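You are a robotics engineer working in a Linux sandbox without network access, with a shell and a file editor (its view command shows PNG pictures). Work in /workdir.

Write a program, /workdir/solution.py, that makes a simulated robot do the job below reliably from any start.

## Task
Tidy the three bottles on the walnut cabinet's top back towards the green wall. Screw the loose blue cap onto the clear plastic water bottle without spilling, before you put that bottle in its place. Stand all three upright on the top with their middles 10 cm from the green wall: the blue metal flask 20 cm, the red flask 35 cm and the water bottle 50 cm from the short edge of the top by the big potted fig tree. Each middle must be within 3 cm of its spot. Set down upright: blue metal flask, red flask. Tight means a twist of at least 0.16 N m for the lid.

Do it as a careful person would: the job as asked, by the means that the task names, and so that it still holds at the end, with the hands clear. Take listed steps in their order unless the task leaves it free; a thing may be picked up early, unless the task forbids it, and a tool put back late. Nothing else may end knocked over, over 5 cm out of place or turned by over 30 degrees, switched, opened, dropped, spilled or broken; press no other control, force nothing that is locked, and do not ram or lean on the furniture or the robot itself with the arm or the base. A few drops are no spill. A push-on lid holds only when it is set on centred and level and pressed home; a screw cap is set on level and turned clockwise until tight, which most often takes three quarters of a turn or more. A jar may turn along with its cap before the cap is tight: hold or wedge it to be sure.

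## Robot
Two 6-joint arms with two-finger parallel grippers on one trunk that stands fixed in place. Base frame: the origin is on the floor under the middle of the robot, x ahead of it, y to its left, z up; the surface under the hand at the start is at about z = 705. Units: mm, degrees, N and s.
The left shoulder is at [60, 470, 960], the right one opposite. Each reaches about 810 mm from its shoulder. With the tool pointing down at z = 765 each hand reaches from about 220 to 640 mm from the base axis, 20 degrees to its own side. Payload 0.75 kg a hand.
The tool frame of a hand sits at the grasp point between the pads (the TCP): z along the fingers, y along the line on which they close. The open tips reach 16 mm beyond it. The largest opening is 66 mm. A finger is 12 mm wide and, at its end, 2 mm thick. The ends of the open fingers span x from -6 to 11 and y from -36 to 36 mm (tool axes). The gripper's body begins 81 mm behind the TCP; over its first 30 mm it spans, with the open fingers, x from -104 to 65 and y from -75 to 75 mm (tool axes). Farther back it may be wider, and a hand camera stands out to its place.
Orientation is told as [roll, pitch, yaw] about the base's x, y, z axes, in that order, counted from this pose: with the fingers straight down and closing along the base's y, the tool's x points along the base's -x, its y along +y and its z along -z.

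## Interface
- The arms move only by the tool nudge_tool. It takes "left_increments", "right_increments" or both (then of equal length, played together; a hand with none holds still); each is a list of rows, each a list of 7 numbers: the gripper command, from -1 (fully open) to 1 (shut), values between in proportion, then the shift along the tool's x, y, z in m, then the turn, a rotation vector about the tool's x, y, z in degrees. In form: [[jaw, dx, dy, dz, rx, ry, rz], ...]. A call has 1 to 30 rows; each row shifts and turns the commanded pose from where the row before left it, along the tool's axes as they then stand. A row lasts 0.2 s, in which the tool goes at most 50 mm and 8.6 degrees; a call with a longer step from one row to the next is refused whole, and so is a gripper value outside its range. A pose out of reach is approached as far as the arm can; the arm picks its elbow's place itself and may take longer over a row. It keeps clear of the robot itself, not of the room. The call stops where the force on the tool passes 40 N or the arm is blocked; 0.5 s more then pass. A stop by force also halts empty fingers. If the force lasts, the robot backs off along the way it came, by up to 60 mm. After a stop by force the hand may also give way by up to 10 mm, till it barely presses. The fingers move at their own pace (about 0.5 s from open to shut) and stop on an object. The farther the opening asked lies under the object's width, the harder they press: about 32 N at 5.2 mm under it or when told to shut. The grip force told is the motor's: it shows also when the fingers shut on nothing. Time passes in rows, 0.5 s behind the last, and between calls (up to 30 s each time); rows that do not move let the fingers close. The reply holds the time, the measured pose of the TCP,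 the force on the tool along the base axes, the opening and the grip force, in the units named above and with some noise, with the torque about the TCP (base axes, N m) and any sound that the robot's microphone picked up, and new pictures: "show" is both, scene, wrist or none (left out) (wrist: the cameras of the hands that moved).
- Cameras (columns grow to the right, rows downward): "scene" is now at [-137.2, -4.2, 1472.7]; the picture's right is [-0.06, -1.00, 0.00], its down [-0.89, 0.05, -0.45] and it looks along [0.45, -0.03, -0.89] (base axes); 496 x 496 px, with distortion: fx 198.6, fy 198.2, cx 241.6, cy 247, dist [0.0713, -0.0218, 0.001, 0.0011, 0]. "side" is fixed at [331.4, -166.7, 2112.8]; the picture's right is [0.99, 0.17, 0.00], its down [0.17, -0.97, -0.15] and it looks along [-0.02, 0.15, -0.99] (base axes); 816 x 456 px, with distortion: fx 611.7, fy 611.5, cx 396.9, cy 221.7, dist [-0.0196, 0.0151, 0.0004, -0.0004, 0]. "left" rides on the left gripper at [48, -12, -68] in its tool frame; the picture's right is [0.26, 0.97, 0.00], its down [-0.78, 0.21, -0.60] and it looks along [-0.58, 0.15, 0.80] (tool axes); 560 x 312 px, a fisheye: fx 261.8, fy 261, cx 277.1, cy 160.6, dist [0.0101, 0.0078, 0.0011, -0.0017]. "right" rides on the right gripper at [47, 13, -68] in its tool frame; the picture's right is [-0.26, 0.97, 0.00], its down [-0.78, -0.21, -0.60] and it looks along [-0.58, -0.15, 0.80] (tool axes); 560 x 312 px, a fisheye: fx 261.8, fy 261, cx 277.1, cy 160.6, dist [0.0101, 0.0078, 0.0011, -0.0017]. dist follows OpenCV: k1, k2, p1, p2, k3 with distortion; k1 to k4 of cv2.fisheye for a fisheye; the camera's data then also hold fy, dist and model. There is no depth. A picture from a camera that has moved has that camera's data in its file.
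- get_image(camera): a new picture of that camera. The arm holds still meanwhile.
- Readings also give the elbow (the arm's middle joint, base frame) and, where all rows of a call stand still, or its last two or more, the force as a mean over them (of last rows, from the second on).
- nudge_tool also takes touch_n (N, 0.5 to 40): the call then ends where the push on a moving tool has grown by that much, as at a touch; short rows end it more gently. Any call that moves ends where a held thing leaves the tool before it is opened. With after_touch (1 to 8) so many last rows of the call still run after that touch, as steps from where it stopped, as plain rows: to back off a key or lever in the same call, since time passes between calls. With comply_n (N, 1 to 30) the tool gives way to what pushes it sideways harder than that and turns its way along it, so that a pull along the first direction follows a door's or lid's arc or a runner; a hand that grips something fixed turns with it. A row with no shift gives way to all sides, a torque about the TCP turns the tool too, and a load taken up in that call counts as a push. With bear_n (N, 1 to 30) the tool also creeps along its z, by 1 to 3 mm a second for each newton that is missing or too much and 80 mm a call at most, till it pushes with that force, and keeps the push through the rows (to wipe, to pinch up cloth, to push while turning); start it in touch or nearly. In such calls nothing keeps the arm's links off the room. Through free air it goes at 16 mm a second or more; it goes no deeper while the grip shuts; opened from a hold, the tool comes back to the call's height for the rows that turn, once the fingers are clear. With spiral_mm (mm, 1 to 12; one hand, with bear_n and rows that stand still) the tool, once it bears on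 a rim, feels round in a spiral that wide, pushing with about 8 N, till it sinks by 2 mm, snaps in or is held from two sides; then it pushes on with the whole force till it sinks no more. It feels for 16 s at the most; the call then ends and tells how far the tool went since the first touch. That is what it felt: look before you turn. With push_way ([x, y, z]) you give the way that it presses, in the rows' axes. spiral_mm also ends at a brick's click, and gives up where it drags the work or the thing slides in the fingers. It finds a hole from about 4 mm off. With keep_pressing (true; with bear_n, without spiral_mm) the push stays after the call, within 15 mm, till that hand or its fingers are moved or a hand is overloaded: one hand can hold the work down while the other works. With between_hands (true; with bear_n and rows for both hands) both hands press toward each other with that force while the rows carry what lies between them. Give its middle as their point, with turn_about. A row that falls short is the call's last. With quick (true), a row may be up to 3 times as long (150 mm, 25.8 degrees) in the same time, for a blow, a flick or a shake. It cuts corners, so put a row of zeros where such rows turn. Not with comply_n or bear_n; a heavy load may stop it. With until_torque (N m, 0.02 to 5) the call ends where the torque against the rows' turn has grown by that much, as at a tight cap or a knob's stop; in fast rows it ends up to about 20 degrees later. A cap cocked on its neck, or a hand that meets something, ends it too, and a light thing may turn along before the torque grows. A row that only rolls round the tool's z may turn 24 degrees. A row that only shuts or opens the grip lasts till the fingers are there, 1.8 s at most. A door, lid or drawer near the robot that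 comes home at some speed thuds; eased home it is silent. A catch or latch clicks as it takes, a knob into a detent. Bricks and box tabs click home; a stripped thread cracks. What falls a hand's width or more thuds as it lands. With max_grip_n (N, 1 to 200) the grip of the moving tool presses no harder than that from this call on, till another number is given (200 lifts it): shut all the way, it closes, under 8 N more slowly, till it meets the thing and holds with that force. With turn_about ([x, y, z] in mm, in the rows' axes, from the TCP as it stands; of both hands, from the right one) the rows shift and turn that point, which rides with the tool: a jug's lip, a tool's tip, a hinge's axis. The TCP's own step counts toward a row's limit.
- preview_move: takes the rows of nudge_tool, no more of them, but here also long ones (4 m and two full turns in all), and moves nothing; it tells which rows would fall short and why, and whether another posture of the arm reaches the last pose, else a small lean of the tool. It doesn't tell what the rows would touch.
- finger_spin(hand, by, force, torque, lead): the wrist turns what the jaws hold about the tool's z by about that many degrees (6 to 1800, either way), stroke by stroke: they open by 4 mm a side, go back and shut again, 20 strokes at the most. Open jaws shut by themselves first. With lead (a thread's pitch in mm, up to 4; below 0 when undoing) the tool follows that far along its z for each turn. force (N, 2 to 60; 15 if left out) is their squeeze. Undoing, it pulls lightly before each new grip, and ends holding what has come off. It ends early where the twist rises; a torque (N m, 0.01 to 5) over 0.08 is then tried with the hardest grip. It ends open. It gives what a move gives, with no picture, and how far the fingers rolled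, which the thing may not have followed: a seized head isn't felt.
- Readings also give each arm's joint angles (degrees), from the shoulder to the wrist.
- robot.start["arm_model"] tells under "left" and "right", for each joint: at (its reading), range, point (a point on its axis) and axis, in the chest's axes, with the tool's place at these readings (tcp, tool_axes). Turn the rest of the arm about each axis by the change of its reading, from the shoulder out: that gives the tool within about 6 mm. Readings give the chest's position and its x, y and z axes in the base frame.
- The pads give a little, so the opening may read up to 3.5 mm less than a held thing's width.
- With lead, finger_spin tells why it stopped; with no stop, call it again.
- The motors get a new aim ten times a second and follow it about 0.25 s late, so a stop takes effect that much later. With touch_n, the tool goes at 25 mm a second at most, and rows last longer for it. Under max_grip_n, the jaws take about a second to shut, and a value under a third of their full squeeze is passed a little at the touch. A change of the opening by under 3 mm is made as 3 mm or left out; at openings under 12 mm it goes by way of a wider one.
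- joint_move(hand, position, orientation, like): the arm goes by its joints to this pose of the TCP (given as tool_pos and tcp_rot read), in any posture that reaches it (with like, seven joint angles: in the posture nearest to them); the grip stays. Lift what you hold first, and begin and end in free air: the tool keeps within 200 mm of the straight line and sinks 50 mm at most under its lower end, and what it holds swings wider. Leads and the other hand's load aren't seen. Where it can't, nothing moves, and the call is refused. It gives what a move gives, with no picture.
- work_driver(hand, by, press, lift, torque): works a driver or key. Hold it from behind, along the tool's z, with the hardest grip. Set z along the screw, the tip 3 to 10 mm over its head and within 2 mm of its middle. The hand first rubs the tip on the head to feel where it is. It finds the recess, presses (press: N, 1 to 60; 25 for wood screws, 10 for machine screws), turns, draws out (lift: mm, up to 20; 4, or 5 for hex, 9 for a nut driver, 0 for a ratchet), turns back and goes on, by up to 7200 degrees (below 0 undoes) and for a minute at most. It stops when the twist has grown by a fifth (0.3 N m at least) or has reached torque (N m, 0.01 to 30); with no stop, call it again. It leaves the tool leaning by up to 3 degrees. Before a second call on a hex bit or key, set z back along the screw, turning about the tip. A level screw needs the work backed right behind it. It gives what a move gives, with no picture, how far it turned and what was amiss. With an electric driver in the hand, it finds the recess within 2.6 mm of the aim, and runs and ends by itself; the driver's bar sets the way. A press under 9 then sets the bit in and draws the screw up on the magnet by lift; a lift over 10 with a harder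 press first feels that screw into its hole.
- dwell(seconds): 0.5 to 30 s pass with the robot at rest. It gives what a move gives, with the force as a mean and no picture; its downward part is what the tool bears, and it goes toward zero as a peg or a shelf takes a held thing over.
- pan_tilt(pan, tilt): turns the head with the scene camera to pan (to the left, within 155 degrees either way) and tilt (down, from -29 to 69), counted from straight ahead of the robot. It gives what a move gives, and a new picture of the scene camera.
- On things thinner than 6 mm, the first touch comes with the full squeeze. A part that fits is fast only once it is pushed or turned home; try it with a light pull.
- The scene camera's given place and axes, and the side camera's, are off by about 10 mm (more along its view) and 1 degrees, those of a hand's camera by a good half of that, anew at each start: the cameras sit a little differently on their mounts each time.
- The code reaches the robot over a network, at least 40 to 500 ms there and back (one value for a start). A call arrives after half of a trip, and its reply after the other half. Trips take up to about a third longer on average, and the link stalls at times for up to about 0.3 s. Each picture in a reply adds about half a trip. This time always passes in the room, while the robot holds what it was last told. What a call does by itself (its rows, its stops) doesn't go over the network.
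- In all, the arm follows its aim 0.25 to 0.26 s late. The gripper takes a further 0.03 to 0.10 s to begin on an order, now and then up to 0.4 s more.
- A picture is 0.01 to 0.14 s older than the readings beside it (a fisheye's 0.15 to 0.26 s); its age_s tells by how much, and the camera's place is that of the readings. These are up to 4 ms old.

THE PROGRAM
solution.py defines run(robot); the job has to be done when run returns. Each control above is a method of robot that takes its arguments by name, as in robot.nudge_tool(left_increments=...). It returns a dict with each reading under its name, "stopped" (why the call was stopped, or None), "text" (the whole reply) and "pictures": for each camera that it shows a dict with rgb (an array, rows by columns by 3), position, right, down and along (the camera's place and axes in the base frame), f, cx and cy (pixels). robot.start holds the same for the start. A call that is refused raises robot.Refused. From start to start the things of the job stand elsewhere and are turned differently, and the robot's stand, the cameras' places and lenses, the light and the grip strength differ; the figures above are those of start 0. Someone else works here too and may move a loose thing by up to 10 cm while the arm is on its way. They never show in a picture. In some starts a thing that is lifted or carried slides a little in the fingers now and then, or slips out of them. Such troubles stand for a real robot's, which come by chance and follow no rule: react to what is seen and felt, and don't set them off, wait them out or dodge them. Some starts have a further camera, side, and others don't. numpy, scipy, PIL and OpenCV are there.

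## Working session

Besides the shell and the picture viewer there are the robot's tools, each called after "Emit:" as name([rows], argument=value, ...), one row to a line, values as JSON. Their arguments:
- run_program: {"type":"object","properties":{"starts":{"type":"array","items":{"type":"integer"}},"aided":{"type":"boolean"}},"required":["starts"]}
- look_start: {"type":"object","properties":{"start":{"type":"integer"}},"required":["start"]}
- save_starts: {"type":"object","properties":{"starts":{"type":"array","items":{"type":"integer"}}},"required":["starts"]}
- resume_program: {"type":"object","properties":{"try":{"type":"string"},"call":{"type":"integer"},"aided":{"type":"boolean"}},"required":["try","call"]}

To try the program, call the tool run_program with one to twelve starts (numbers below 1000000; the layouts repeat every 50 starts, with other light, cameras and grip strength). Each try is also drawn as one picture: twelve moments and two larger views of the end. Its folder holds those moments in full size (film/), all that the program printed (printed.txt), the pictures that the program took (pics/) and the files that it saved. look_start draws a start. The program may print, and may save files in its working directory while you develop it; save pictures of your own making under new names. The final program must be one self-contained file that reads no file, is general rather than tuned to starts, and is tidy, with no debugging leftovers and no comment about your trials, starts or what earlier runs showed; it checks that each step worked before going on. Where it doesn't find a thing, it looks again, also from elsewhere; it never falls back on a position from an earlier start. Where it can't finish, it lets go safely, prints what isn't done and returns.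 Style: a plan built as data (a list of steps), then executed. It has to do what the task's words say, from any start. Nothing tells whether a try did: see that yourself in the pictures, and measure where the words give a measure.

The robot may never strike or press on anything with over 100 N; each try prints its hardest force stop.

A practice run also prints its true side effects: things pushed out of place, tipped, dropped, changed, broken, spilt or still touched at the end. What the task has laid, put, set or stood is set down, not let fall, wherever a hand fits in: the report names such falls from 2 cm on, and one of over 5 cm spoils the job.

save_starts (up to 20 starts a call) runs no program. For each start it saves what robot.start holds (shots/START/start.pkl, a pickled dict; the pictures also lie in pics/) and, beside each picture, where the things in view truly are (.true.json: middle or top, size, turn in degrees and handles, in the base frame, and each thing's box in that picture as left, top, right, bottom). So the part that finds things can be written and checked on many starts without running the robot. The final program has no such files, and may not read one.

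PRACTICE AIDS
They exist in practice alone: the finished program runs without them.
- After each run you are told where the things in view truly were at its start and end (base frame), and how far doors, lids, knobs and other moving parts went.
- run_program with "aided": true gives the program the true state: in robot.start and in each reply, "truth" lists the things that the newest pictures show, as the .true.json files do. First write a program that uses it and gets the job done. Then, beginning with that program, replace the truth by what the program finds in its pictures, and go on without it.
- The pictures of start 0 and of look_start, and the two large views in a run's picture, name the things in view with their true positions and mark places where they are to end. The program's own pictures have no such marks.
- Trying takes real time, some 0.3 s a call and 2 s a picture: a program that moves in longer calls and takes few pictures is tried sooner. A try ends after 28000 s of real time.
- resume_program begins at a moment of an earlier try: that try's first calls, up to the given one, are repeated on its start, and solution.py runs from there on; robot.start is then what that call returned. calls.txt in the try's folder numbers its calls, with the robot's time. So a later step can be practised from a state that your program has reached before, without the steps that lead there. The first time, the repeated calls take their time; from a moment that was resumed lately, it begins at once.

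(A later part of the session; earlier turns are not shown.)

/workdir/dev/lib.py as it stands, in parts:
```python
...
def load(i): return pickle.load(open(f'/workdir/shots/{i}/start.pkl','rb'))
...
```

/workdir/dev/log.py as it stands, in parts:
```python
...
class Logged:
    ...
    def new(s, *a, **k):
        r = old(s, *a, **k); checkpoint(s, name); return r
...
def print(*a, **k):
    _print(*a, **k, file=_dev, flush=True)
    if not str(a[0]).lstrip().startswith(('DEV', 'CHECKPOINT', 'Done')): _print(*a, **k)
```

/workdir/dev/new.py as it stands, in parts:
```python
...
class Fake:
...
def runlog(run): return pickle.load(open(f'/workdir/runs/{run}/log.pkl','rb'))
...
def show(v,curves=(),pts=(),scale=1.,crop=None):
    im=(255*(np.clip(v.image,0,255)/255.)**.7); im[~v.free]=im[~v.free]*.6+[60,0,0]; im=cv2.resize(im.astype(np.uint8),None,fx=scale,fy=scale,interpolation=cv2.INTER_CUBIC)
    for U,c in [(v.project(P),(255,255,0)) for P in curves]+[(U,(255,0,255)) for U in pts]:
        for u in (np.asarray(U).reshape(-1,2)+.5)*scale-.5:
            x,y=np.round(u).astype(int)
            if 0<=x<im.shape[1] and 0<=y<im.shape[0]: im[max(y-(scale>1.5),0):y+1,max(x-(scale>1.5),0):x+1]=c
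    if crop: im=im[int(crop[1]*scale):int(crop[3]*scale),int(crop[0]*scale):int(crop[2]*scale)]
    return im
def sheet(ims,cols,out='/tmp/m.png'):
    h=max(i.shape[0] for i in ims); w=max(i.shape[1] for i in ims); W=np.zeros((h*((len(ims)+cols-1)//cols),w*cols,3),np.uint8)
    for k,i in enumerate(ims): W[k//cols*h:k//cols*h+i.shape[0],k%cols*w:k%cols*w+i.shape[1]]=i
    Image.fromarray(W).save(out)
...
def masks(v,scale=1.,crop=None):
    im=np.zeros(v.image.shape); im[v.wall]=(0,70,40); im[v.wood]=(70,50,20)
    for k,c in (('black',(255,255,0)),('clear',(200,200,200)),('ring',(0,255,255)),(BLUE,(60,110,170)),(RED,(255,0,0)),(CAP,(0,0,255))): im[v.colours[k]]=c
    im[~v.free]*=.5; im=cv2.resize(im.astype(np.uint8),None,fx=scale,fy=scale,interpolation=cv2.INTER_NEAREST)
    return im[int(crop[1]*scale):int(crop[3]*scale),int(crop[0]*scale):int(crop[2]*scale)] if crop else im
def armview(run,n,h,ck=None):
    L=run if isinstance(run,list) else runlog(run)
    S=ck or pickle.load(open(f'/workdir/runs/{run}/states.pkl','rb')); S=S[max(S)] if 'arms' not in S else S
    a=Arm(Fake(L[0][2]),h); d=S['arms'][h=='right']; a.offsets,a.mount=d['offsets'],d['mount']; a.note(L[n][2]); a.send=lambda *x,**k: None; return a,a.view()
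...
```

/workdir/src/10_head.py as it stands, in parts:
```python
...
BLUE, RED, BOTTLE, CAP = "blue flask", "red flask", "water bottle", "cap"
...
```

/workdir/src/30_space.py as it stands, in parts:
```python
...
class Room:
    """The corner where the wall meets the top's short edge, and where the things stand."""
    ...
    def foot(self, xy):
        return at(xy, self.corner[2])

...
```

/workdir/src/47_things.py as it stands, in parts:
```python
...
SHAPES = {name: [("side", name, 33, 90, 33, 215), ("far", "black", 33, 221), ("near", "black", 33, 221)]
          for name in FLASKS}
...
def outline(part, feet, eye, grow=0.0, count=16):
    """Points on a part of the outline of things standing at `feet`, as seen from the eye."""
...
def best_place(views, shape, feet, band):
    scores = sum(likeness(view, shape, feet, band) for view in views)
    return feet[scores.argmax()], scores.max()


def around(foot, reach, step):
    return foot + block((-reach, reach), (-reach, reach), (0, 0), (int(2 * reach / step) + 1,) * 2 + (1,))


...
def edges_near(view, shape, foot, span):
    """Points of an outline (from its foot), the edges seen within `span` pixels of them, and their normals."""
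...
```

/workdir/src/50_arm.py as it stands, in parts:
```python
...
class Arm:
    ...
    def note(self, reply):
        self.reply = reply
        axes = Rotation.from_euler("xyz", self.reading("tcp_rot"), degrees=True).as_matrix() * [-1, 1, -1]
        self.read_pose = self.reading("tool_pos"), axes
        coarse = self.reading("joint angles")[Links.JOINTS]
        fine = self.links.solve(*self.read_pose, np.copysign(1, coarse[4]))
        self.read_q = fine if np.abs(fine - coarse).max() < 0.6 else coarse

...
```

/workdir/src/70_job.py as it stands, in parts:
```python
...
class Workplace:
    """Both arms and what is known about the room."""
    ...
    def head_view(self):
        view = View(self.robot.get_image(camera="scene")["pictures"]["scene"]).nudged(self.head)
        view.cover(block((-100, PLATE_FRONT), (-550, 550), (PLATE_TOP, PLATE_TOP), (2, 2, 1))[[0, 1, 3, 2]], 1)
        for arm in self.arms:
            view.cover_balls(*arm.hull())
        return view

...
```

```bash
cd /workdir; cat src/75_carry.py src/78_room.py
```

```text
# ---------------------------------------------------------------- picking up, carrying and setting down

LIFT = 15.0                     # things are carried this high above the top
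LEG = 26.0                      # and this far between checks of the grip
LEAST_GAP = 8.0                 # between a hand that takes a thing and all else
SAFE_Z = TABLE_Z + 262.0        # from this height of the TCP on, the fingers are above everything
SAFE_Z_FROM_THE_SIDE = TABLE_Z + 310.0      # the same for a level hand, whose camera hangs below it


@dataclass
class Grasp:
    """How a thing is taken."""
    shape: str          # the outline by which it is measured
    height: float       # of the point on its axis that is gripped
    contact: tuple      # that point in the tool's axes
    overshoot: float    # how much farther forward the fingers come down, where their gap is wider
    standoff: float     # distance from which it is measured
    opening: float
    width: float        # the opening when it is held
    weight: float
    pitches: tuple

    def tcp(self, foot, axes):
        tcp = foot + self.height * UP - axes @ self.contact
        lowest = (tcp + axes @ [9, 0, 16])[..., 2]
        return at(tcp, tcp[..., 2] + np.maximum(foot[..., 2] + 2.5 - lowest, 0))

    def poses(self, foot, axes):
        """The TCP on the way in: clear above, measuring and gripping."""
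        tcp = self.tcp(foot, axes)
        look = tcp - self.standoff * axes[..., 2]
        return at(look, np.maximum(look[..., 2], SAFE_Z)), look, tcp


GRASPS = {name: Grasp(name, 177, (7.5, 0, -5), 11, 100, 66, 63, 5.0, (58, 50, 44)) for name in FLASKS}
GRASPS[RING] = Grasp(RING, 202, (0, 0, 8), 0, 55, 52, 27, 3.5, (90, 75, 62, 50))
GRASPS[CAPPED] = Grasp(CAPPED, 209, (0, 0, 9), 0, 55, 52, 30, 3.5, (90, 75, 62, 50))
GRASPS[CAP] = Grasp(CAP, 9, (0, 0, 10), 0, 55, 46, 30, 0.0, (90, 75, 62))


@dataclass
class Carry:
    """A planned move of a thing: its foot and the tool's axes along the way."""
    arm: Arm
    name: str
    grasp: Grasp
    feet: np.ndarray
    axes: np.ndarray


@dataclass
class Hold:
    """A thing in a hand: its foot in the tool's axes, and the state of the hand when it was taken."""
    name: str
    foot: np.ndarray
    tcp: np.ndarray
    axes: np.ndarray
    lead: np.ndarray
    opening: float
    rim: float = 0.0


class Handler(Workplace):
    """Moves things about on the top."""

    def grasp_of(self, name):
        if name == BOTTLE:
            return GRASPS[RING if CAP in self.loose else CAPPED]
        return GRASPS[name]

    def best_heading(self, arm, name, xy, pitch, room=None):
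        """The heading with which to take or leave a thing at xy, its merit and its clearance."""
        grasp, foot = self.grasp_of(name), self.room.foot(xy)
        swing = np.arange(-160.0, 161, 8) if pitch > 60 else np.arange(-64.0, 65, 8)
        headings = bearing(foot - arm.links.shoulder) + swing
        axes = aim(headings, pitch)
        q = arm.links.solve(np.array(grasp.poses(foot, axes)), axes, 1)
        usable = arm.links.within(q).all(0) & (np.abs(q[..., 3]) < 80).all(0)
        if not usable.any():
            return None, -np.inf, -np.inf
        gaps = self.gap(arm, q[:, usable], [name], grasp.opening, room).min(0)
        merits = np.minimum(gaps, 35) - np.abs(swing[usable]) * (0.03 if pitch == 90 else 0.12)
        return headings[usable][merits.argmax()], merits.max(), gaps[merits.argmax()]

    def routes(self, name, start, end):
        """Some ways across the top that keep a carried thing off the others, the best first."""
        vias = np.vstack([(start + end) / 2, self.room.spots(20)])
        ways = np.concatenate([np.linspace(start, vias, 12, endpoint=False), np.linspace(vias, end, 13)]).swapaxes(0, 1)
        room = self.room.elbow_room(name, ways)
        spare = np.minimum(room - np.minimum(room[:, :1], room[:, -1:]).clip(max=25), 0).min(1)
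        shortfall = np.minimum(room - 40, 0).mean(1)
        cost = apart(start, vias) + apart(vias, end) - 4 * shortfall
        best = [ways[k] for k in np.argsort(cost) if spare[k] > -3][:60:3]
        return [evenly(way, 3 * apart(way[:-1], way[1:]) / LEG) for way in best]

    def plan_carry(self, name, end):
        """The best way to move a thing to a place, or None."""
        if self.room.elbow_room(name, end) < 15:
            return None
        grasp, start, options = self.grasp_of(name), self.room.things[name], []
        for arm, pitch in product(self.arms, grasp.pitches):
            (first, *at_start), (last, *at_end) = (self.best_heading(arm, name, xy, pitch) for xy in (start, end))
            merit, gap = np.minimum(at_start, at_end)
            if gap > LEAST_GAP:
                stretch = max(apart(xy, arm.links.shoulder) for xy in (start, end))
                options.append((merit - 3 * grasp.pitches.index(pitch) - stretch / 25, gap, arm, pitch, first, last))
        ways = self.routes(name, start, end) if options else []
        for (_, gap, arm, pitch, first, last), way in product(sorted(options, key=lambda o: -o[0]), ways):
            radial = bearing(at(way, 0) - arm.links.shoulder)
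            axes = aim(radial + np.linspace(first - radial[0], last - radial[-1], len(way)), pitch)
            feet = self.room.foot(way)
            q = arm.links.solve(grasp.tcp(feet, axes) + LIFT * UP, axes, 1)
            if arm.links.within(q, 4).all() and self.gap(arm, q, [name], grasp.width).min() > min(gap, 15) - 2:
                print('DEV plan', name, arm.side, 'pitch', pitch, 'headings', round(first), round(last), 'gap', round(gap), 'via', way[len(way) // 2], 'to', end)
                return Carry(arm, name, grasp, feet, axes)
        return None

    def pick(self, arm, name, axes):
        """Grip a thing where it stands."""
        grasp, foot = self.grasp_of(name), self.room.foot(self.room.things[name])
        arm.grip(grasp.opening)
        self.travel(arm, arm.reach(grasp.poses(foot, axes)[0], axes))
        self.glance(arm)
        arm.glide(grasp.poses(foot, axes)[1], axes, 25)
        foot = self.sight(arm, name, grasp.shape, foot)
        forward = grasp.overshoot * unit(axes[:, 2] * [1, 1, 0])
        hover = at(grasp.tcp(foot, axes) + forward, foot[2] + HEIGHT[name] + 30)
        arm.glide(hover + 8 * UP, axes, within=2.5)
        arm.glide(hover, axes, 5, within=1.2)
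        again = self.sight(arm, name, grasp.shape, foot)
        if apart(again, foot) > 5:
            raise Trouble(f"the {name} has moved")
        tcp = grasp.tcp((foot + again) / 2, axes)
        if not (arm.descend(tcp + forward + 1.5 * grasp.overshoot * UP, axes, 10, 6) and arm.descend(tcp, axes, 10, 6)):
            raise Trouble(f"the fingers did not get round the {name}")
        arm.grip(0)
        print('DEV grip', arm.opening, arm.tcp - tcp)
        arm.hold = Hold(name, arm.axes.T @ (foot - arm.tcp), arm.tcp, axes, arm.lead.copy(), arm.opening)
        if not self.still_holds(arm):
            raise Trouble(f"the {arm.side} hand missed the {name}")
        if name in FLASKS:
            arm.hold.rim = self.rim_in_place(arm)

    def still_holds(self, arm):
        return arm.hold is not None and abs(arm.opening - self.grasp_of(arm.hold.name).width) < 5

    def rim_in_place(self, arm):
        """What shows just under a held flask's rim, from 1 (its own colour) to -1 (the wall)."""
        name, view = arm.hold.name, arm.view()
        mark = outline(("near", name, RADIUS[name], HEIGHT[name] - 12), arm.held_foot, view.eye)[:10]
        shown = np.nan_to_num(sample(view.colours[name].astype(np.float32) - view.wall, view.project(mark))).mean()
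        print('DEV mark #%d' % (len(self.robot.log) - 1), round(float(shown), 1), end='; ')
        return shown

    def check_hold(self, arm):
        """Make sure that the thing is still in the hand and, if it is a flask, has not slid down."""
        hold = arm.hold
        if not self.still_holds(arm):
            raise Trouble(f"the {hold.name} is not in the {arm.side} hand")
        if hold.name in FLASKS and (abs(arm.opening - hold.opening) > 1.2 or self.rim_in_place(arm) < hold.rim - 0.75):
            raise Trouble(f"the {hold.name} has slid in the {arm.side} hand")

    def set_down(self, arm):
        """Lower what the hand holds until the top bears it; False if it does not meet the top."""
        axes, tcp, height, landed = arm.axes, arm.tcp, arm.hold.tcp[2], False
        self.room.things[arm.hold.name] = arm.held_foot[:2]
        step = np.clip(4 * arm.softness(), 2, 5)
        for depth in np.arange(height + 3 - step, height - 30, -step):
            before = arm.tcp[2]
            arm.follow(arm.line(at(tcp, depth), axes), 4, trust=0)
            print('DEV   set', round(depth - height, 1), arm.tcp - at(tcp, height), arm.reading('force'))
            held_up = before - arm.tcp[2] < 0.4 * step and arm.tcp[2] - depth > 1.3 * step
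            landed = held_up or arm.reading("force")[2] > 8
            if landed:
                break
        arm.load = 0.0
        arm.relax()
        return landed

    def let_go(self, arm):
        """Open the fingers and rise clear of the things."""
        if arm.hold:
            arm.lead = arm.hold.lead
        opening = self.grasp_of(arm.hold.name).opening if arm.hold else Arm.FULL_OPENING
        if arm.shut:
            arm.grip(opening)
        arm.hold, arm.load = None, 0.0
        tcp, axes = arm.tcp, arm.axes
        clear = SAFE_Z - 10 if axes[2, 2] < -0.5 else SAFE_Z_FROM_THE_SIDE
        if tcp[2] < clear - 5:
            arm.glide(tcp + 25 * UP, axes, 8)
            arm.glide(at(tcp, max(clear, tcp[2] + 35)), axes, 20)

    def move(self, carry):
        """Carry a thing just above the top to its new place and set it down there."""
        arm, name = carry.arm, carry.name
        self.pick(arm, name, carry.axes[0])
        fade = np.linspace(1, 0, len(carry.feet))[:, None]
        feet = at(carry.feet + fade * (arm.held_foot - carry.feet[0]), arm.held_foot[2] + LIFT)
        tcps = feet - carry.axes @ arm.hold.foot
        arm.load = carry.grasp.weight
        arm.glide(tcps[0], carry.axes[0], 5, within=4)
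        print('DEV lifted', arm.tcp - tcps[0], arm.opening)
        for leg in np.array_split(np.arange(1, len(feet)), (len(feet) + 1) // 3):
            self.check_hold(arm)
            arm.follow(arm.reach(tcps[leg], carry.axes[leg]), 12)
            print('DEV leg', arm.tcp - tcps[leg[-1]], arm.opening, arm.reading('force'))
        arm.glide(tcps[-1], carry.axes[-1], 5, within=2.5)
        self.check_hold(arm)
        if not self.set_down(arm):
            raise Trouble(f"the {name} did not meet the top")
        self.let_go(arm)
        self.doubted.clear()


# ---------------------------------------------------------------- making room

HOLD_Z, HOLD_PITCH = TABLE_Z + 158.0, 3.0       # the left hand holds the bottle's shoulder from the side


@dataclass
class Station:
    """A place to cap the bottle, the left hand's heading and balls there, and what has to move first."""
    xy: np.ndarray
    heading: float
    hand: tuple
    to_move: list
    cost: float


class Arranger(Handler):
    """Decides what goes where."""

    def cap_gap(self, xy, bottle, hand):
        """Clearance for taking the cap at xy from above, while the left hand holds the bottle."""
        return self.best_heading(self.right, CAP, xy, 90, replace(self.room.having(BOTTLE, bottle), hand=hand))[2]

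    def stations(self):
        """Places where the bottle can be held and capped, those that take the fewest moves first."""
        room, left, right = self.room, self.left.links, self.right.links
        bare, now = replace(room, things={}), room.things[BOTTLE]
        spots = np.vstack([now, room.spots(20)])
        moved = apart(spots, now) > 0
        down = aim(bearing(room.foot(spots) - right.shoulder), 90)
        usable = right.within(right.solve(at(spots, SAFE_Z + 15), down, 1)) & (apart(spots, right.shoulder) < 550 + 15 * ~moved)
        usable &= (bare.elbow_room(BOTTLE, spots) > 20 + 10 * moved) & (room.from_wall(spots) > 130 + 10 * moved)
        for name, distance in ((BLUE, 110), (RED, 110), (BOTTLE, 55)):
            usable &= apart(spots, room.goal(name)) > distance + 10 * moved
        stations = []
        for xy, to_move in zip(spots[usable], moved[usable]):
            swing = np.arange(-40.0, 41, 4)
            headings = bearing(room.foot(xy) - left.shoulder) + swing
            q = left.solve(np.array([[at(xy, HOLD_Z)], [at(xy, SAFE_Z_FROM_THE_SIDE)]]), aim(headings, HOLD_PITCH), -1)
            within = left.within(q).all(0) & (np.abs(q[..., 3]) < 70).all(0)
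            middles, radii = arm_hull(left, np.nan_to_num(q[0]), Arm.FULL_OPENING)
            needed = 24 if to_move else 15
            gaps = np.array([bare.having(name, room.things[name]).clearance(middles, radii) for name in FLASKS])
            gaps = np.minimum(gaps, [[apart(xy, room.things[name]) - 70] for name in FLASKS])
            free = bare.clearance(middles, radii)
            least = np.minimum(np.where(gaps < needed, 40, gaps).min(0), free).clip(max=40)
            costs = np.where(within & (free > needed), (gaps < needed).sum(0) - least / 60 + np.abs(swing) / 200, np.inf)
            k = costs.argmin()
            if np.isfinite(costs[k]):
                names = [name for name, gap in zip(FLASKS, gaps[:, k]) if gap < needed] + [BOTTLE] * int(to_move)
                crowding = max(170 - apart(xy, room.things[CAP]), 0) / 300
                cost = costs[k] + to_move * (0.8 + crowding) + apart(xy, now) / 800
                stations.append(Station(xy, headings[k], (middles[k], radii), names, cost))
        stations = sorted(stations, key=lambda station: station.cost)[:60]
        for station in stations:
            gap = self.cap_gap(room.things[CAP], station.xy, station.hand)
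            if gap < (20 if station.to_move else 12):
                station.to_move.insert(0, CAP)
                station.cost += 0.8
            station.cost -= np.clip(gap, 20, 35) / 100
        return sorted(stations, key=lambda station: station.cost)

    def can_take(self, name):
        ways = product(self.arms, self.grasp_of(name).pitches)
        return any(self.best_heading(arm, name, self.room.things[name], pitch)[2] > LEAST_GAP for arm, pitch in ways)

    def can_stand(self, names, things):
        """Whether the named things could be brought to their spots in turn, if things stood as given."""
        room = self.room
        self.room = replace(room, things={name: xy for name, xy in things.items() if name != CAP})
        for name in names:
            possible = self.plan_carry(name, room.goal(name)) is not None
            if not possible:
                break
            self.room = self.room.having(name, room.goal(name))
        self.room = room
        return possible

    def plan_parking(self, name, suits, helps=None):
        """A move of a thing to a near place that suits, is out of the row's way and best also helps; or None."""
        if not self.can_take(name):
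            return None
        room = self.room
        spots = room.spots(20)
        spots = spots[(room.elbow_room(name, spots) > 32) & suits(spots)]
        cost = apart(spots, room.things[name]) - 2 * room.elbow_room(name, spots).clip(max=70)
        for other in FROM_EDGE:
            distance = apart(spots, room.goal(other))
            cost += 1000 * (distance < 65) if other == name else 3 * np.maximum(130 - distance, 0)
        spots, first = spots[np.argsort(cost)], None
        for _ in range(30):
            carry = self.plan_carry(name, spots[0]) if len(spots) else None
            if carry and (not helps or helps(spots[0])):
                return carry
            spots, first = spots[apart(spots, spots[:1]) > 35], first or carry
        return first

    def plan_clearing(self, name, station):
        """A move that brings the bottle to a station or takes another thing out of its way; or None."""
        def suits(spots):
            if name == CAP:
                return np.array([self.cap_gap(spot, station.xy, station.hand) > 28 for spot in spots], bool)
            middles, radii = station.hand
            low = middles[:, 2] - radii < TABLE_Z + HEIGHT[name] + 35
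            gaps = (cdist(spots, middles[low, :2]) - radii[low]).min(1) - RADIUS[name]
            return (gaps > 35) & (apart(spots, station.xy) > 115) & (apart(spots, self.room.things[CAP]) > 150)

        def helps(spot):
            return name == CAP or self.can_stand(FLASKS, {**self.room.things, BOTTLE: station.xy, name: spot})

        return self.plan_carry(name, station.xy) if name == BOTTLE else self.plan_parking(name, suits, helps)

    def plan_all(self, station):
        """The moves that make a station ready, or None if one of them cannot be made."""
        room, carries, waiting = self.room, [], list(station.to_move)
        while waiting:
            carry = next(filter(None, (self.plan_clearing(name, station) for name in waiting)), None)
            if not carry:
                break
            carries.append(carry)
            waiting.remove(carry.name)
            self.room = self.room.having(carry.name, carry.feet[-1])
        self.room = room
        return None if waiting else carries

    def plan_freeing(self, name):
        """A move that takes a close neighbour away from a thing, or else the thing away from them; or None."""
        here = self.room.things[name]
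        others = {other: xy for other, xy in self.room.things.items() if other != name}
        near = [other for other in sorted(others, key=lambda other: apart(here, others[other]))
                if apart(here, others[other]) < 170]
        carries = (self.plan_parking(other, lambda spots: apart(spots, here) > 180) for other in near)
        return next(filter(None, carries), None) or self.plan_parking(name, lambda spots: apart(spots, here) > 60)

    def next_for_capping(self):
        """The best station if it is ready, else the next move towards one."""
        stations = self.stations()
        for station in stations[:8] + stations[8::6]:
            carries = self.plan_all(station)
            if carries is not None:
                print('DEV station', station.xy, round(station.heading), station.to_move, round(station.cost, 2))
                return (None, carries[0]) if carries else (station, None)
        carry = self.plan_freeing(BOTTLE if self.can_take(CAP) else CAP)
        if not carry:
            raise Trouble("there is no room to hold the bottle for capping")
        return None, carry

    def make_room(self):
        """Move things until the bottle can be held and capped; gives the station."""
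        for _ in range(8):
            station, carry = self.next_for_capping()
            if station:
                return station
            self.move(carry)
            self.survey()
        raise Trouble("there is no room to hold the bottle for capping")

    def next_for_placing(self, name):
        """The move of a thing to its spot, or else of another thing that is in its way."""
        things, goal = self.room.things, self.room.goal(name)
        carry = self.plan_carry(name, goal)
        for other in reversed(FROM_EDGE):
            if not carry and other != name and self.can_stand([name], {n: things[n] for n in things if n != other}):
                carry = self.plan_parking(other, lambda spots: apart(spots, things[other]) > 50,
                                          lambda spot: self.can_stand([name], {**things, other: spot}))
        carry = carry or self.plan_freeing(name)
        if not carry:
            raise Trouble(f"there is no way to bring the {name} to its spot")
        return carry
```

```bash
cd /workdir; cat src/80_cap.py src/90_plan.py; cat dev/new.py dev/log.py dev/full.py dev/rep.py dev/ed.py
```

```text
# ---------------------------------------------------------------- capping

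NECK_TOP = 211.0        # height of the cap's lower rim above the bottle's foot, when it bears on the mouth
SINKING = 6.0           # how far it goes over the neck until it meets the thread
THREAD_PITCH = 4.0
SNUG_TWIST, FIRM_TWIST = 0.2, 0.38       # N m, with the wrist's own friction


class Capper(Arranger):
    """Screws the cap on with the right hand while the left one holds the bottle."""

    def take_hold(self, station):
        """Grip the bottle's shoulder from the side."""
        left, axes, foot = self.left, aim(station.heading, HOLD_PITCH), self.room.foot(station.xy)
        self.rest(self.right)
        left.grip(Arm.FULL_OPENING)
        self.travel(left, left.links.solve(at(foot, SAFE_Z_FROM_THE_SIDE), axes, -1))
        self.glance(left)
        left.glide(at(foot, HOLD_Z + 75), axes, within=3)
        foot = from_the_side(left.view(), foot)
        print('DEV side foot #%d' % len(self.robot.log), foot, station.xy)
        if foot is None:
            raise Trouble("the bottle is not in front of the left hand")
        if not left.descend(at(foot, HOLD_Z), axes, 15, 6):
            raise Trouble("the fingers did not get round the bottle")
        left.glide(at(foot, HOLD_Z), axes, 5, within=1.2)
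        left.grip(0)
        print('DEV hold', left.opening, left.tcp - at(foot, HOLD_Z), left.reading('force'))
        left.relax()
        self.room.things[BOTTLE] = foot[:2]
        if not 25 < left.opening < 63:
            raise Trouble("the bottle is not in the left hand")

    def over_neck(self):
        """Tool axes for the right hand above the bottle, with its wrist wound back."""
        return aim(bearing(self.room.foot(self.room.things[BOTTLE]) - self.right.links.shoulder), 90, -150)

    def fetch_cap(self):
        """Take the cap from above and lift it clear."""
        right = self.right
        heading, _, gap = self.best_heading(right, CAP, self.room.things[CAP], 90)
        if gap < 5:
            raise Trouble("there is no room to take the cap")
        self.pick(right, CAP, aim(heading, 90))
        right.glide(right.tcp + LIFT * UP, right.axes, 5)
        self.check_hold(right)
        right.glide(at(right.tcp, SAFE_Z + 15), right.axes, 25)

    def cap_and_neck(self, foot, reach, free_height):
        """From one picture, learn how the cap sits in the right hand; gives its foot and the bottle's, or None."""
        right = self.right
        self.check_hold(right)
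        view = right.view()
        cap = measure([view], CAP, right.held_foot, 5)
        if cap is not None:
            right.hold.foot = right.axes.T @ (cap - right.tcp)
        view.cover(right.held_foot + RADIUS[CAP] * level(np.arange(0, 360, 30)), 2)
        return cap, measure([view], RING, foot, reach, free_height)

    def seat_cap(self):
        """Set the cap onto the neck, with light tries round the spot where it is seen to fit."""
        right, axes, foot = self.right, self.over_neck(), self.room.foot(self.room.things[BOTTLE])
        self.travel(right, right.reach(at(foot, SAFE_Z + 18), axes))
        cap, foot = self.cap_and_neck(foot, 16, 2.0)
        print('DEV far #%d' % (len(self.robot.log) - 1), right.hold.foot, foot)
        if cap is None:
            raise Trouble("the cap does not sit well in the right hand")
        if foot is None:
            raise Trouble("the bottle's neck is not under the right hand")

        def tcp(height, offset):
            return foot + offset + height * UP - axes @ right.hold.foot

        offsets = around(np.zeros(3), 4, 0.25)
        chance = np.exp(-np.sum(offsets ** 2, 1) / 3)
        offset, drift, seated = np.zeros(3), np.zeros(3), foot[2] + NECK_TOP - SINKING / 2
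        right.glide(tcp(NECK_TOP + 17, offset), axes, 10)
        for _ in range(16):
            right.glide(tcp(NECK_TOP + 9, offset), axes, 4, within=1.5)
            _, seen = self.cap_and_neck(foot, 5, 0.2)
            foot = foot if seen is None else seen
            offset = offsets[((cdist(offsets, offsets) < 0.9) @ chance).argmax()]
            right.glide(tcp(NECK_TOP + 5, offset - drift), axes, 2, within=0.5)
            print('DEV hover #%d' % (len(self.robot.log) - 1), seen, 'offset', offset, 'drift', drift, 'at', right.tcp - tcp(0, 0))
            for height in (NECK_TOP - 2, NECK_TOP - 8):
                right.follow(right.line(tcp(height, offset - drift), axes), 2, trust=0)
                print('DEV   peck', right.tcp - tcp(0, 0), right.reading('force'))
            if right.held_foot[2] < seated:
                return
            seated = max(seated + 0.25, right.held_foot[2] - 0.7 * SINKING)
            _, seen = self.cap_and_neck(foot, 5, 0.2)
            landed = at(right.held_foot - (foot if seen is None else seen), 0)
            print('DEV   landed #%d' % (len(self.robot.log) - 1), landed, right.hold.foot, seen)
            chance[apart(offsets, landed) < 1.1] *= 0.15
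            drift = np.clip(drift + 0.5 * (landed - offset), -2, 2)
            foot = at(foot, foot[2] + np.clip(right.held_foot[2] - NECK_TOP - foot[2], -1.5, 1.5))
            right.glide(right.tcp + 5 * UP, axes, 4)
        raise Trouble("the cap does not go onto the neck")

    def wind_back(self):
        """Take a new grip on the cap with the wrist wound back."""
        right, pivot = self.right, self.right.hold.foot
        right.grip(GRASPS[CAP].opening)
        right.twist(-150 - right.q[5], pivot, 0)
        right.grip(0)
        self.check_hold(right)

    def screw_cap(self):
        """Turn the seated cap clockwise until it is firm, or until it has long been snug and slips in a grip."""
        right, pivot = self.right, self.right.hold.foot
        turned, twist, snug = 0.0, 0.0, 0.0
        while twist < FIRM_TWIST and snug < 50:
            if turned > 900:
                raise Trouble("the cap does not get tight")
            if right.q[5] > 158:
                self.wind_back()
            step = 5 if twist > SNUG_TWIST / 2 else 15
            twist = right.twist(step, pivot, THREAD_PITCH)
            turned += step
            snug = snug + step if twist > SNUG_TWIST else 0
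            self.check_hold(right)
        print('DEV screwed', turned, twist, snug)
        if turned - snug < 120:
            right.twist(-turned, pivot, THREAD_PITCH)
            raise Trouble("the cap jams on the neck")
        right.relax()
        self.room.things[BOTTLE] = right.held_foot[:2]
        self.loose.remove(CAP)
        del self.room.things[CAP]

    def put_cap_back(self):
        """Bring the held cap back to just above where it was taken."""
        right, hold = self.right, self.right.hold
        if right.tcp[2] > hold.tcp[2] + 2 * LIFT:
            right.glide(at(right.tcp, SAFE_Z + 15), right.axes, 6)
            self.travel(right, right.reach(at(hold.tcp, SAFE_Z + 15), hold.axes))
            right.glide(hold.tcp + LIFT * UP, hold.axes, within=3)


# ---------------------------------------------------------------- the job

NEAR_ENOUGH = 15.0      # from its spot, for a thing to be left alone
TRIES = 8


class Job(Capper):
    """The steps of the plan. Each starts from a fresh look and may be repeated."""

    def cap_bottle(self):
        if CAP in self.loose:
            self.survey()
            self.take_hold(self.make_room())
            self.fetch_cap()
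            self.seat_cap()
            self.screw_cap()
        self.free_hands()

    def off_its_spot(self, name):
        return apart(self.room.things[name], self.room.goal(name)) > NEAR_ENOUGH

    def stand(self, *names):
        """Bring things to their spots, one after the other, until a look shows them all there."""
        for _ in range(8):
            self.survey()
            name = next(filter(self.off_its_spot, names), None)
            if not name:
                return
            self.move(self.next_for_placing(name))
        raise Trouble(f"the {name} does not stay on its spot")

    def free_hands(self):
        """Set down whatever is held, and take both hands clear."""
        for arm in (self.right, self.left):
            if self.still_holds(arm) and arm.hold.name in self.loose:
                if arm.hold.name == CAP:
                    self.put_cap_back()
                self.set_down(arm)
            self.let_go(arm)
            self.rest(arm)

    def attempt(self, action, *arguments):
        """Do something; say what went wrong if it fails."""
        try:
            action(self, *arguments)
        except (Trouble, self.robot.Refused, np.linalg.LinAlgError) as trouble:
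            print(f"Trouble: {trouble}.")
            print('DEV trouble at #%d' % (len(self.robot.log) - 1), traceback.format_exc().count('File'), [l.split(' in ')[-1] for l in traceback.format_exc().splitlines() if 'File' in l])
            return False
        return True

    def carry_out(self, action, arguments):
        """Try a step until it works, freeing the hands after each failure."""
        for _ in range(TRIES):
            if self.attempt(action, *arguments):
                return True
            if self.room and not any(self.attempt(Job.free_hands) for _ in range(3)):
                break
        return False


PLAN = [("find the wall and the top's short edge", Job.calibrate),
        ("screw the cap onto the water bottle", Job.cap_bottle),
        ("stand the blue flask on its spot", Job.stand, BLUE),
        ("stand the red flask on its spot", Job.stand, RED),
        ("stand the water bottle on its spot", Job.stand, BOTTLE),
        ("check the whole row", Job.stand, BLUE, RED, BOTTLE)]


def run(robot):
    job = Job(robot)
    for number, (title, action, *arguments) in enumerate(PLAN):
        if not job.carry_out(action, arguments):
            print("Not done: " + "; ".join(step[0] for step in PLAN[number:]) + ".")
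            return
        print(f"Done: {title}.")
exec(open('/workdir/dev/lib.py').read())
for f in sorted(glob.glob('/workdir/src/[1-8]*.py')): exec(compile(open(f).read(),f,'exec'))
LAY=pickle.load(open('/workdir/dev/layouts.pkl','rb')); LAY[31].update(wx=600,ey=400)
def tool_view(r,h,pic=None):
    v=View(pic or r['pictures'][h]); p,R=pose(r,h); return v.placed(R.T@(v.eye-p),R.T@v.axes)
class Fake:
    def __init__(s,start): s.start=start
def runlog(run): return pickle.load(open(f'/workdir/runs/{run}/log.pkl','rb'))
def survey(run):
    L=runlog(run); S=pickle.load(open(f'/workdir/runs/{run}/state.pkl','rb')); w=Workplace(Fake(L[0][2])); w.room=Room(*S['room']); w.head=S['head']
    class R:
        def get_image(s,camera): return L[-3][2]
    w.robot=R(); V=[w.head_view()]
    for a,sa,l in zip(w.arms,S['arms'],L[-2:]): a.offsets,a.mount=sa[:2]; a.note(l[2]); V.append(a.view())
    return w,V
def show(v,curves=(),pts=(),scale=1.,crop=None):
    im=(255*(np.clip(v.image,0,255)/255.)**.7); im[~v.free]=im[~v.free]*.6+[60,0,0]; im=cv2.resize(im.astype(np.uint8),None,fx=scale,fy=scale,interpolation=cv2.INTER_CUBIC)
    for U,c in [(v.project(P),(255,255,0)) for P in curves]+[(U,(255,0,255)) for U in pts]:
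        for u in (np.asarray(U).reshape(-1,2)+.5)*scale-.5:
            x,y=np.round(u).astype(int)
            if 0<=x<im.shape[1] and 0<=y<im.shape[0]: im[max(y-(scale>1.5),0):y+1,max(x-(scale>1.5),0):x+1]=c
    if crop: im=im[int(crop[1]*scale):int(crop[3]*scale),int(crop[0]*scale):int(crop[2]*scale)]
    return im
def sheet(ims,cols,out='/tmp/m.png'):
    h=max(i.shape[0] for i in ims); w=max(i.shape[1] for i in ims); W=np.zeros((h*((len(ims)+cols-1)//cols),w*cols,3),np.uint8)
    for k,i in enumerate(ims): W[k//cols*h:k//cols*h+i.shape[0],k%cols*w:k%cols*w+i.shape[1]]=i
    Image.fromarray(W).save(out)
KEY={BLUE:'blue',RED:'red',BOTTLE:'bottle',CAP:'cap'}
def masks(v,scale=1.,crop=None):
    im=np.zeros(v.image.shape); im[v.wall]=(0,70,40); im[v.wood]=(70,50,20)
    for k,c in (('black',(255,255,0)),('clear',(200,200,200)),('ring',(0,255,255)),(BLUE,(60,110,170)),(RED,(255,0,0)),(CAP,(0,0,255))): im[v.colours[k]]=c
    im[~v.free]*=.5; im=cv2.resize(im.astype(np.uint8),None,fx=scale,fy=scale,interpolation=cv2.INTER_NEAREST)
    return im[int(crop[1]*scale):int(crop[3]*scale),int(crop[0]*scale):int(crop[2]*scale)] if crop else im
def armview(run,n,h,ck=None):
    L=run if isinstance(run,list) else runlog(run)
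    S=ck or pickle.load(open(f'/workdir/runs/{run}/states.pkl','rb')); S=S[max(S)] if 'arms' not in S else S
    a=Arm(Fake(L[0][2]),h); d=S['arms'][h=='right']; a.offsets,a.mount=d['offsets'],d['mount']; a.note(L[n][2]); a.send=lambda *x,**k: None; return a,a.view()
def crop_at(v,P,curves=(),pts=(),half=70,scale=3.):
    u=v.project(P); x=int(np.clip(u[0]-half,0,560-2*half)); y=int(np.clip(u[1]-half,0,312-2*half)); return show(v,curves,pts,scale,(x,y,x+2*half,y+2*half))
import pickle, time, os, sys, copy, traceback
np.set_printoptions(precision=1, suppress=True, linewidth=200)
class Logged:
    def __init__(s, robot): s._r = robot; s.start = robot.start; s.Refused = robot.Refused; s.log = [('start', {}, dict(robot.start))]; s.states = {}
    def __getattr__(s, name):
        def call(**k):
            r = getattr(s._r, name)(**k); s.log.append((name, k, dict(r))); return r
        return call
    def save(s): pickle.dump(s.log, open('log.pkl', 'wb')); pickle.dump(s.states, open('states.pkl', 'wb'))
def extra(r): return [l for l in r['text'].split('\n') if not l.startswith(('left_', 'right_', 'chest', 'head', 't:')) and 'joints allow' not in l]
def checkpoint(w, tag):
    d = {k: v for k, v in w.__dict__.items() if k not in ('robot', 'left', 'right', 'arms', 'room')}
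    S = dict(w=d, room=(w.room.corner, w.room.yaw, w.room.things), arms=[{k: (v.__dict__ if isinstance(v, Hold) else v) for k, v in a.__dict__.items() if k not in ('robot', 'links', 'reply')} for a in w.arms])
    n = len(w.robot.log) - 1; w.robot.states[n] = copy.deepcopy(S); print('\nCHECKPOINT', n, tag, 't', w.robot.log[-1][2].get('t'))
def restore(cls, robot, run, n):
    L = pickle.load(open(f'/workdir/runs/{run}/log.pkl', 'rb')); robot.log = L[:n + 1]; robot.start = L[0][2]; w = cls(robot)
    if os.path.exists(f'/workdir/runs/{run}/states.pkl'): S = pickle.load(open(f'/workdir/runs/{run}/states.pkl', 'rb'))[n]
    else:
        O = pickle.load(open(f'/workdir/runs/{run}/state.pkl', 'rb')); assert O['n'] - 1 == n, O['n']
        S = dict(w=dict(head=O['head']), room=(*O['room'], O['things']), arms=[dict(zip(('offsets', 'mount', 'command', 'lead', 'jaw'), a)) for a in O['arms']])
    w.__dict__.update(S['w']); w.room = Room(*S['room']); last = [r for _, _, r in robot.log if 'left_tool_pos' in r][-1]
    for a, d in zip(w.arms, S['arms']): a.__dict__.update(d); a.hold = a.hold and Hold(**a.hold); a.note({k: v for k, v in last.items() if k != 'pictures'})
    return w
def truths(w, *names):
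    r = w.robot.get_image(camera='scene')
    return [(t['name'], t['centre'], t['yaw'], t['tilt']) for t in r.get('truth', []) if t['name'] in (names or ('lid', 'water bottle', 'vacuum flask'))]
def _wrap(cls, name):
    old = getattr(cls, name)
    def new(s, *a, **k):
        r = old(s, *a, **k); checkpoint(s, name); return r
    setattr(cls, name, new)
_wrap(Workplace, 'survey')
_wrap(Capper, 'take_hold'); _wrap(Capper, 'fetch_cap'); _wrap(Capper, 'seat_cap'); _wrap(Capper, 'screw_cap')
def resume(job, first):
    for number, (title, action, *arguments) in list(enumerate(PLAN))[first:]:
        if not job.carry_out(action, arguments): print('Not done', title); return
        print('Done', title)
_print = print; _dev = open('dev.txt', 'w')
def print(*a, **k):
    _print(*a, **k, file=_dev, flush=True)
    if not str(a[0]).lstrip().startswith(('DEV', 'CHECKPOINT', 'Done')): _print(*a, **k)
_run = run
def run(robot):
    robot = Logged(robot)
    try: _run(robot)
    finally: robot.save(); print('END t', [r for _, _, r in robot.log if 't' in r][-1]['t'], 'calls', len(robot.log))
import sys,re,glob,os
for run in sorted(sum((glob.glob('/workdir/runs/'+p+'*') for p in sys.argv[1:]),[])):
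    T=open(run+('/dev.txt' if os.path.exists(run+'/dev.txt') else '/printed.txt')).read(); print('==',run.split('/')[-1],re.findall(r'END.*',T), 'pecks',T.count('DEV hover'), re.findall(r'screwed (\S+) (\S{4})',T), 'moves',T.count('DEV lifted'))
    for l in T.splitlines():
        if 'Trouble' in l: print('  ',l[l.index('Trouble'):][:170])
        elif l.startswith(('DEV trouble','Not done')): print('  ',l[:170])
def sub(path, old, new, count=1):
    path='/workdir/'+path; s=open(path).read(); assert old in s, (path, old); open(path,'w').write(s.replace(old,new,count))
```

```bash
cd /workdir; grep -n "survey\|CHECKPOINT\|Trouble" runs/032_start15/dev.txt | head -20; cat > /tmp/a.py <<'E'
exec(open('/workdir/dev/new.py').read())
L=runlog('032_start15'); S=pickle.load(open('/workdir/runs/032_start15/states.pkl','rb')); print(sorted(S))
for i in range(44,56): print(i,L[i][0],list(L[i][2].get('pictures',{}) or {}))
E
python3 /tmp/a.py
```

```text
3:DEV survey {'blue flask': ([385.0, 228.0], 1.79), 'red flask': ([381.0, 226.0], 0.91), 'water bottle': ([333.0, -52.0], 2.1), 'cap': ([305.0, -171.0], 1.17)}
5:CHECKPOINT 50 survey t 105.0
7:DEV glance blue flask 0.08 0.1 48; DEV glance red flask 0.0 0.0 115; DEV glance water bottle 1.09 1.08 4; DEV glance cap 0.41 0.4 9; Trouble: the left arm was stopped: stopped in row 8 (left hand): the force on the tool passed its limit at 40 N (the readings are from after the stop); the commanded pose is now the measured one.
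9:DEV survey {'blue flask': ([384.0, 228.0], 1.8), 'red flask': ([384.0, 231.0], 0.92), 'water bottle': ([332.0, -52.0], 2.13), 'cap': ([305.0, -171.0], 1.16)}
11:CHECKPOINT 61 survey t 128.5
14:Trouble: the bottle is not in front of the left hand.
16:DEV survey {'blue flask': ([384.0, 228.0], 1.82), 'red flask': ([381.0, 228.0], 0.91), 'water bottle': ([332.0, -52.0], 2.15), 'cap': ([305.0, -171.0], 1.13)}
18:CHECKPOINT 78 survey t 164.2
21:Trouble: the bottle is not in front of the left hand.
23:DEV survey {'blue flask': ([384.0, 226.0], 1.83), 'red flask': ([385.0, 229.0], 0.97), 'water bottle': ([330.0, -52.0], 2.12), 'cap': ([305.0, -170.0], 1.18)}
25:CHECKPOINT 95 survey t 199.8
28:Trouble: the bottle is not in front of the left hand.
30:DEV survey {'blue flask': ([384.0, 228.0], 1.8), 'red flask': ([382.0, 228.0], 0.9), 'water bottle': ([332.0, -52.0], 2.23), 'cap': ([305.0, -170.0], 1.16)}
32:CHECKPOINT 112 survey t 235.9
35:Trouble: the bottle is not in front of the left hand.
37:DEV survey {'blue flask': ([384.0, 228.0], 1.84), 'red flask': ([381.0, 226.0], 0.94), 'water bottle': ([332.0, -52.0], 2.05), 'cap': ([305.0, -170.0], 1.16)}
39:CHECKPOINT 129 survey t 272.4
42:Trouble: the bottle is not in front of the left hand.
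44:DEV survey {'blue flask': ([384.0, 228.0], 1.88), 'red flask': ([385.0, 231.0], 0.94), 'water bottle': ([332.0, -52.0], 2.08), 'cap': ([305.0, -170.0], 1.16)}
46:CHECKPOINT 146 survey t 308.7
[50, 61, 78, 95, 112, 129, 146, 163]
44 nudge_tool ['right']
45 nudge_tool []
46 nudge_tool ['right']
47 nudge_tool []
48 get_image ['scene']
49 nudge_tool ['left']
50 nudge_tool ['right']
51 nudge_tool []
52 nudge_tool []
53 get_image ['scene']
54 nudge_tool ['left']
55 nudge_tool []
```

```bash
cd /workdir; grep -n "sight\|Trouble\|plan" runs/032_start19/dev.txt | cut -c1-330 | tail -50
```

```text
6:DEV plan red flask left pitch 58 headings -57 -31 gap 37 via [401.7  42.3] to [460.7  45.3]
7:DEV plan blue flask left pitch 58 headings -39 -32 gap 41 via [479.5 175. ] to [559.9 156. ]
8:DEV plan red flask left pitch 44 headings -55 -51 gap 17 via [502.7   5.6] to [561.   6.]
9:DEV plan water bottle right pitch 90 headings 48 53 gap 71 via [ 362.3 -106.5] to [361.5 -75.4]
11:DEV glance blue flask 0.43 0.39 9; DEV glance red flask 1.22 1.2 4; DEV glance water bottle 2.05 1.96 4; DEV glance cap 0.9 0.9 0; DEV measure red flask [0.77] 80 96 [0.41, 0.51, 0.34]; DEV sight #54 red flask [343.6  39.9 708.1]
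12:DEV measure red flask [0.44] 56 59 [0.22, 0.2, 0.22]; DEV sight #58 red flask [343.7  39.9 708.3]
44:DEV glance blue flask 0.48 0.49 6; DEV glance red flask 0.76 0.71 9; DEV glance cap 1.8 1.8 0; DEV measure cap [1.0] 80 80 [0.18, 0.31, 0.74]; DEV sight #115 cap [ 360.3 -258.5  702.2]
45:DEV measure cap [1.0] 80 80 [0.14, 0.23, 0.45]; DEV sight #118 cap [ 360.1 -258.6  703.3]
89:DEV plan blue flask left pitch 58 headings -39 -32 gap 41 via [479.5 175. ] to [559.9 156. ]
90:DEV glance blue flask 1.21 1.14 4; DEV glance red flask 0.93 0.88 9; DEV glance water bottle 2.3 2.19 6; DEV measure blue flask [0.69] 78 99 [0.49, 0.35, 0.35]; DEV sight #180 blue flask [399.2 195.6 707.1]
91:DEV measure blue flask [0.38] 59 62 [0.24, 0.15, 0.21]; DEV sight #186 blue flask [399.7 195.4 707. ]
107:Trouble: the blue flask has slid in the left hand.
114:DEV plan blue flask left pitch 58 headings -34 -32 gap 41 via [527.6 163.8] to [559.9 156. ]
115:DEV glance blue flask 1.13 1.12 9; DEV glance red flask 1.1 1.15 9; DEV glance water bottle 1.69 1.58 8; DEV measure blue flask [0.64] 91 99 [0.53, 0.36, 0.35]; DEV sight #224 blue flask [496.4 164.2 707.3]
116:DEV measure blue flask [0.28] 54 58 [0.33, 0.14, 0.24]; DEV sight #227 blue flask [496.5 164.6 707.5]
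140:DEV plan red flask left pitch 44 headings -54 -35 gap 16 via [516.2  24. ] to [561.   6.]
141:DEV glance blue flask 0.95 0.95 13; DEV glance red flask 1.1 1.08 11; DEV glance water bottle 1.88 1.88 6; DEV measure red flask [0.66] 52 112 [0.56, 0.63, 0.27]; DEV sight #269 red flask None
142:Trouble: the red flask is not in front of the left hand.
143:DEV trouble at #268 5 ['attempt', 'stand', 'move', 'pick', 'sight']
147:DEV plan red flask left pitch 44 headings -54 -35 gap 16 via [516.2  24. ] to [561.   6.]
148:DEV glance blue flask 0.93 0.92 13; DEV glance red flask 1.16 1.13 11; DEV glance water bottle 1.91 1.85 6; DEV measure red flask [0.66] 50 112 [0.57, 0.64, 0.27]; DEV sight #279 red flask None
149:Trouble: the red flask is not in front of the left hand.
150:DEV trouble at #278 5 ['attempt', 'stand', 'move', 'pick', 'sight']
154:DEV plan red flask left pitch 44 headings -54 -35 gap 16 via [516.2  24. ] to [561.   6.]
155:DEV glance blue flask 0.94 0.93 13; DEV glance red flask 1.19 1.11 11; DEV glance water bottle 1.87 1.85 6; DEV measure red flask [0.65] 57 109 [0.57, 0.65, 0.28]; DEV sight #289 red flask None
156:Trouble: the red flask is not in front of the left hand.
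157:DEV trouble at #288 5 ['attempt', 'stand', 'move', 'pick', 'sight']
161:DEV plan red flask left pitch 44 headings -54 -35 gap 16 via [516.2  24. ] to [561.   6.]
162:DEV glance blue flask 0.87 0.94 16; DEV glance red flask 1.09 1.1 11; DEV glance water bottle 1.85 1.84 6; DEV measure red flask [0.66] 50 112 [0.54, 0.63, 0.27]; DEV sight #299 red flask None
163:Trouble: the red flask is not in front of the left hand.
164:DEV trouble at #298 5 ['attempt', 'stand', 'move', 'pick', 'sight']
168:DEV plan red flask left pitch 44 headings -54 -35 gap 16 via [516.2  24. ] to [561.   6.]
169:DEV glance blue flask 0.93 0.94 13; DEV glance red flask 1.12 1.06 11; DEV glance water bottle 1.88 1.8 6; DEV measure red flask [0.67] 54 113 [0.57, 0.64, 0.27]; DEV sight #309 red flask None
170:Trouble: the red flask is not in front of the left hand.
171:DEV trouble at #308 5 ['attempt', 'stand', 'move', 'pick', 'sight']
175:DEV plan red flask left pitch 44 headings -54 -35 gap 16 via [516.2  24. ] to [561.   6.]
176:DEV glance blue flask 0.95 0.95 13; DEV glance red flask 1.2 1.17 11; DEV glance water bottle 1.93 1.87 6; DEV measure red flask [0.62] 51 109 [0.56, 0.64, 0.27]; DEV sight #321 red flask None
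177:Trouble: the red flask is not in front of the left hand.
178:DEV trouble at #320 5 ['attempt', 'stand', 'move', 'pick', 'sight']
182:DEV plan red flask left pitch 44 headings -54 -35 gap 16 via [516.2  24. ] to [561.   6.]
183:DEV glance blue flask 0.94 0.94 13; DEV glance red flask 1.13 1.13 11; DEV glance water bottle 1.9 1.88 6; DEV measure red flask [0.65] 58 108 [0.57, 0.64, 0.27]; DEV sight #331 red flask None
184:Trouble: the red flask is not in front of the left hand.
185:DEV trouble at #330 5 ['attempt', 'stand', 'move', 'pick', 'sight']
189:DEV plan red flask left pitch 44 headings -54 -35 gap 16 via [516.2  24. ] to [561.   6.]
190:DEV glance blue flask 0.93 0.94 13; DEV glance red flask 1.2 1.14 11; DEV glance water bottle 1.93 1.88 6; DEV measure red flask [0.66] 68 111 [0.58, 0.68, 0.29]; DEV sight #341 red flask [468.1  40.6 706.9]
191:DEV measure red flask [0.43] 60 66 [0.2, 0.19, 0.17]; DEV sight #349 red flask [471.3  39.1 708.1]
217:DEV plan water bottle right pitch 62 headings 47 33 gap 45 via [ 461.5 -142.9] to [ 562. -144.]
218:DEV glance blue flask 1.14 1.13 4; DEV glance red flask 1.18 1.18 12; DEV glance water bottle 1.88 1.78 6; DEV measure cap on the bottle [1.0] 80 80 [0.45, 0.37, 0.5]; DEV sight #395 water bottle [ 363.2 -138.9  704.2]
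219:DEV measure cap on the bottle [1.0] 76 77 [0.27, 0.22, 0.32]; DEV sight #401 water bottle [ 362.2 -140.   704.9]
```

```bash
cd /workdir; cat > /tmp/a.py <<'E'
exec(open('/workdir/dev/new.py').read())
L=runlog('032_start15'); SS=pickle.load(open('/workdir/runs/032_start15/states.pkl','rb')); S=SS[50]
room=Room(*S['room'])
w=Workplace(Fake(L[0][2])); w.room=room; w.head=S['w']['head']
class R:
    def get_image(s,camera): return L[48][2]
w.robot=R()
for a,d in zip(w.arms,S['arms']): a.offsets,a.mount=d['offsets'],d['mount']; a.note(L[50][2])
V=[w.head_view(), armview(L,49,'left',S)[1], armview(L,50,'right',S)[1]]
true=room.foot(np.array([274+ room.corner[0]-550 ,45+0.]))
print(room.corner)
for v in V:
    for nm,f in (('true',room.foot([274,45])),('blue',room.foot([381,226]))):
        print(nm, best_place([v],RED,around(f,12,1.5),6))
ims=[]
for v in V:
    cur=[outline(p,room.foot([274,45]),v.eye) for p in SHAPES[RED]]
    ims+= [show(v,cur),masks(v)]
sheet(ims,2)
L=runlog('032_start19'); SS=pickle.load(open('/workdir/runs/032_start19/states.pkl','rb')); S=SS[max(SS)]
a,v=armview(L,268,'left',S); f=np.array([471.3,39.1,708.1])
ed=edges_near(v,RED,f,5)
sheet([show(v,[outline(p,f,v.eye,0,40) for p in SHAPES[RED]],[ed[1]],2),masks(v,2)],1,'/tmp/m2.png')
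E
python3 /tmp/a.py
```

```text
[599.3 308.3 704.8]
true (array([278.5,  54. , 704.8]), np.float64(0.7797986222249165))
blue (array([384. , 229. , 704.8]), np.float64(0.41148968883862835))
true (array([262. ,  33. , 704.8]), np.float64(0.0))
blue (array([387. , 233.5, 704.8]), np.float64(0.3720022468623938))
true (array([275.5,  45. , 704.8]), np.float64(0.06456804351182655))
blue (array([381. , 223. , 704.8]), np.float64(0.3045134272033465))
```

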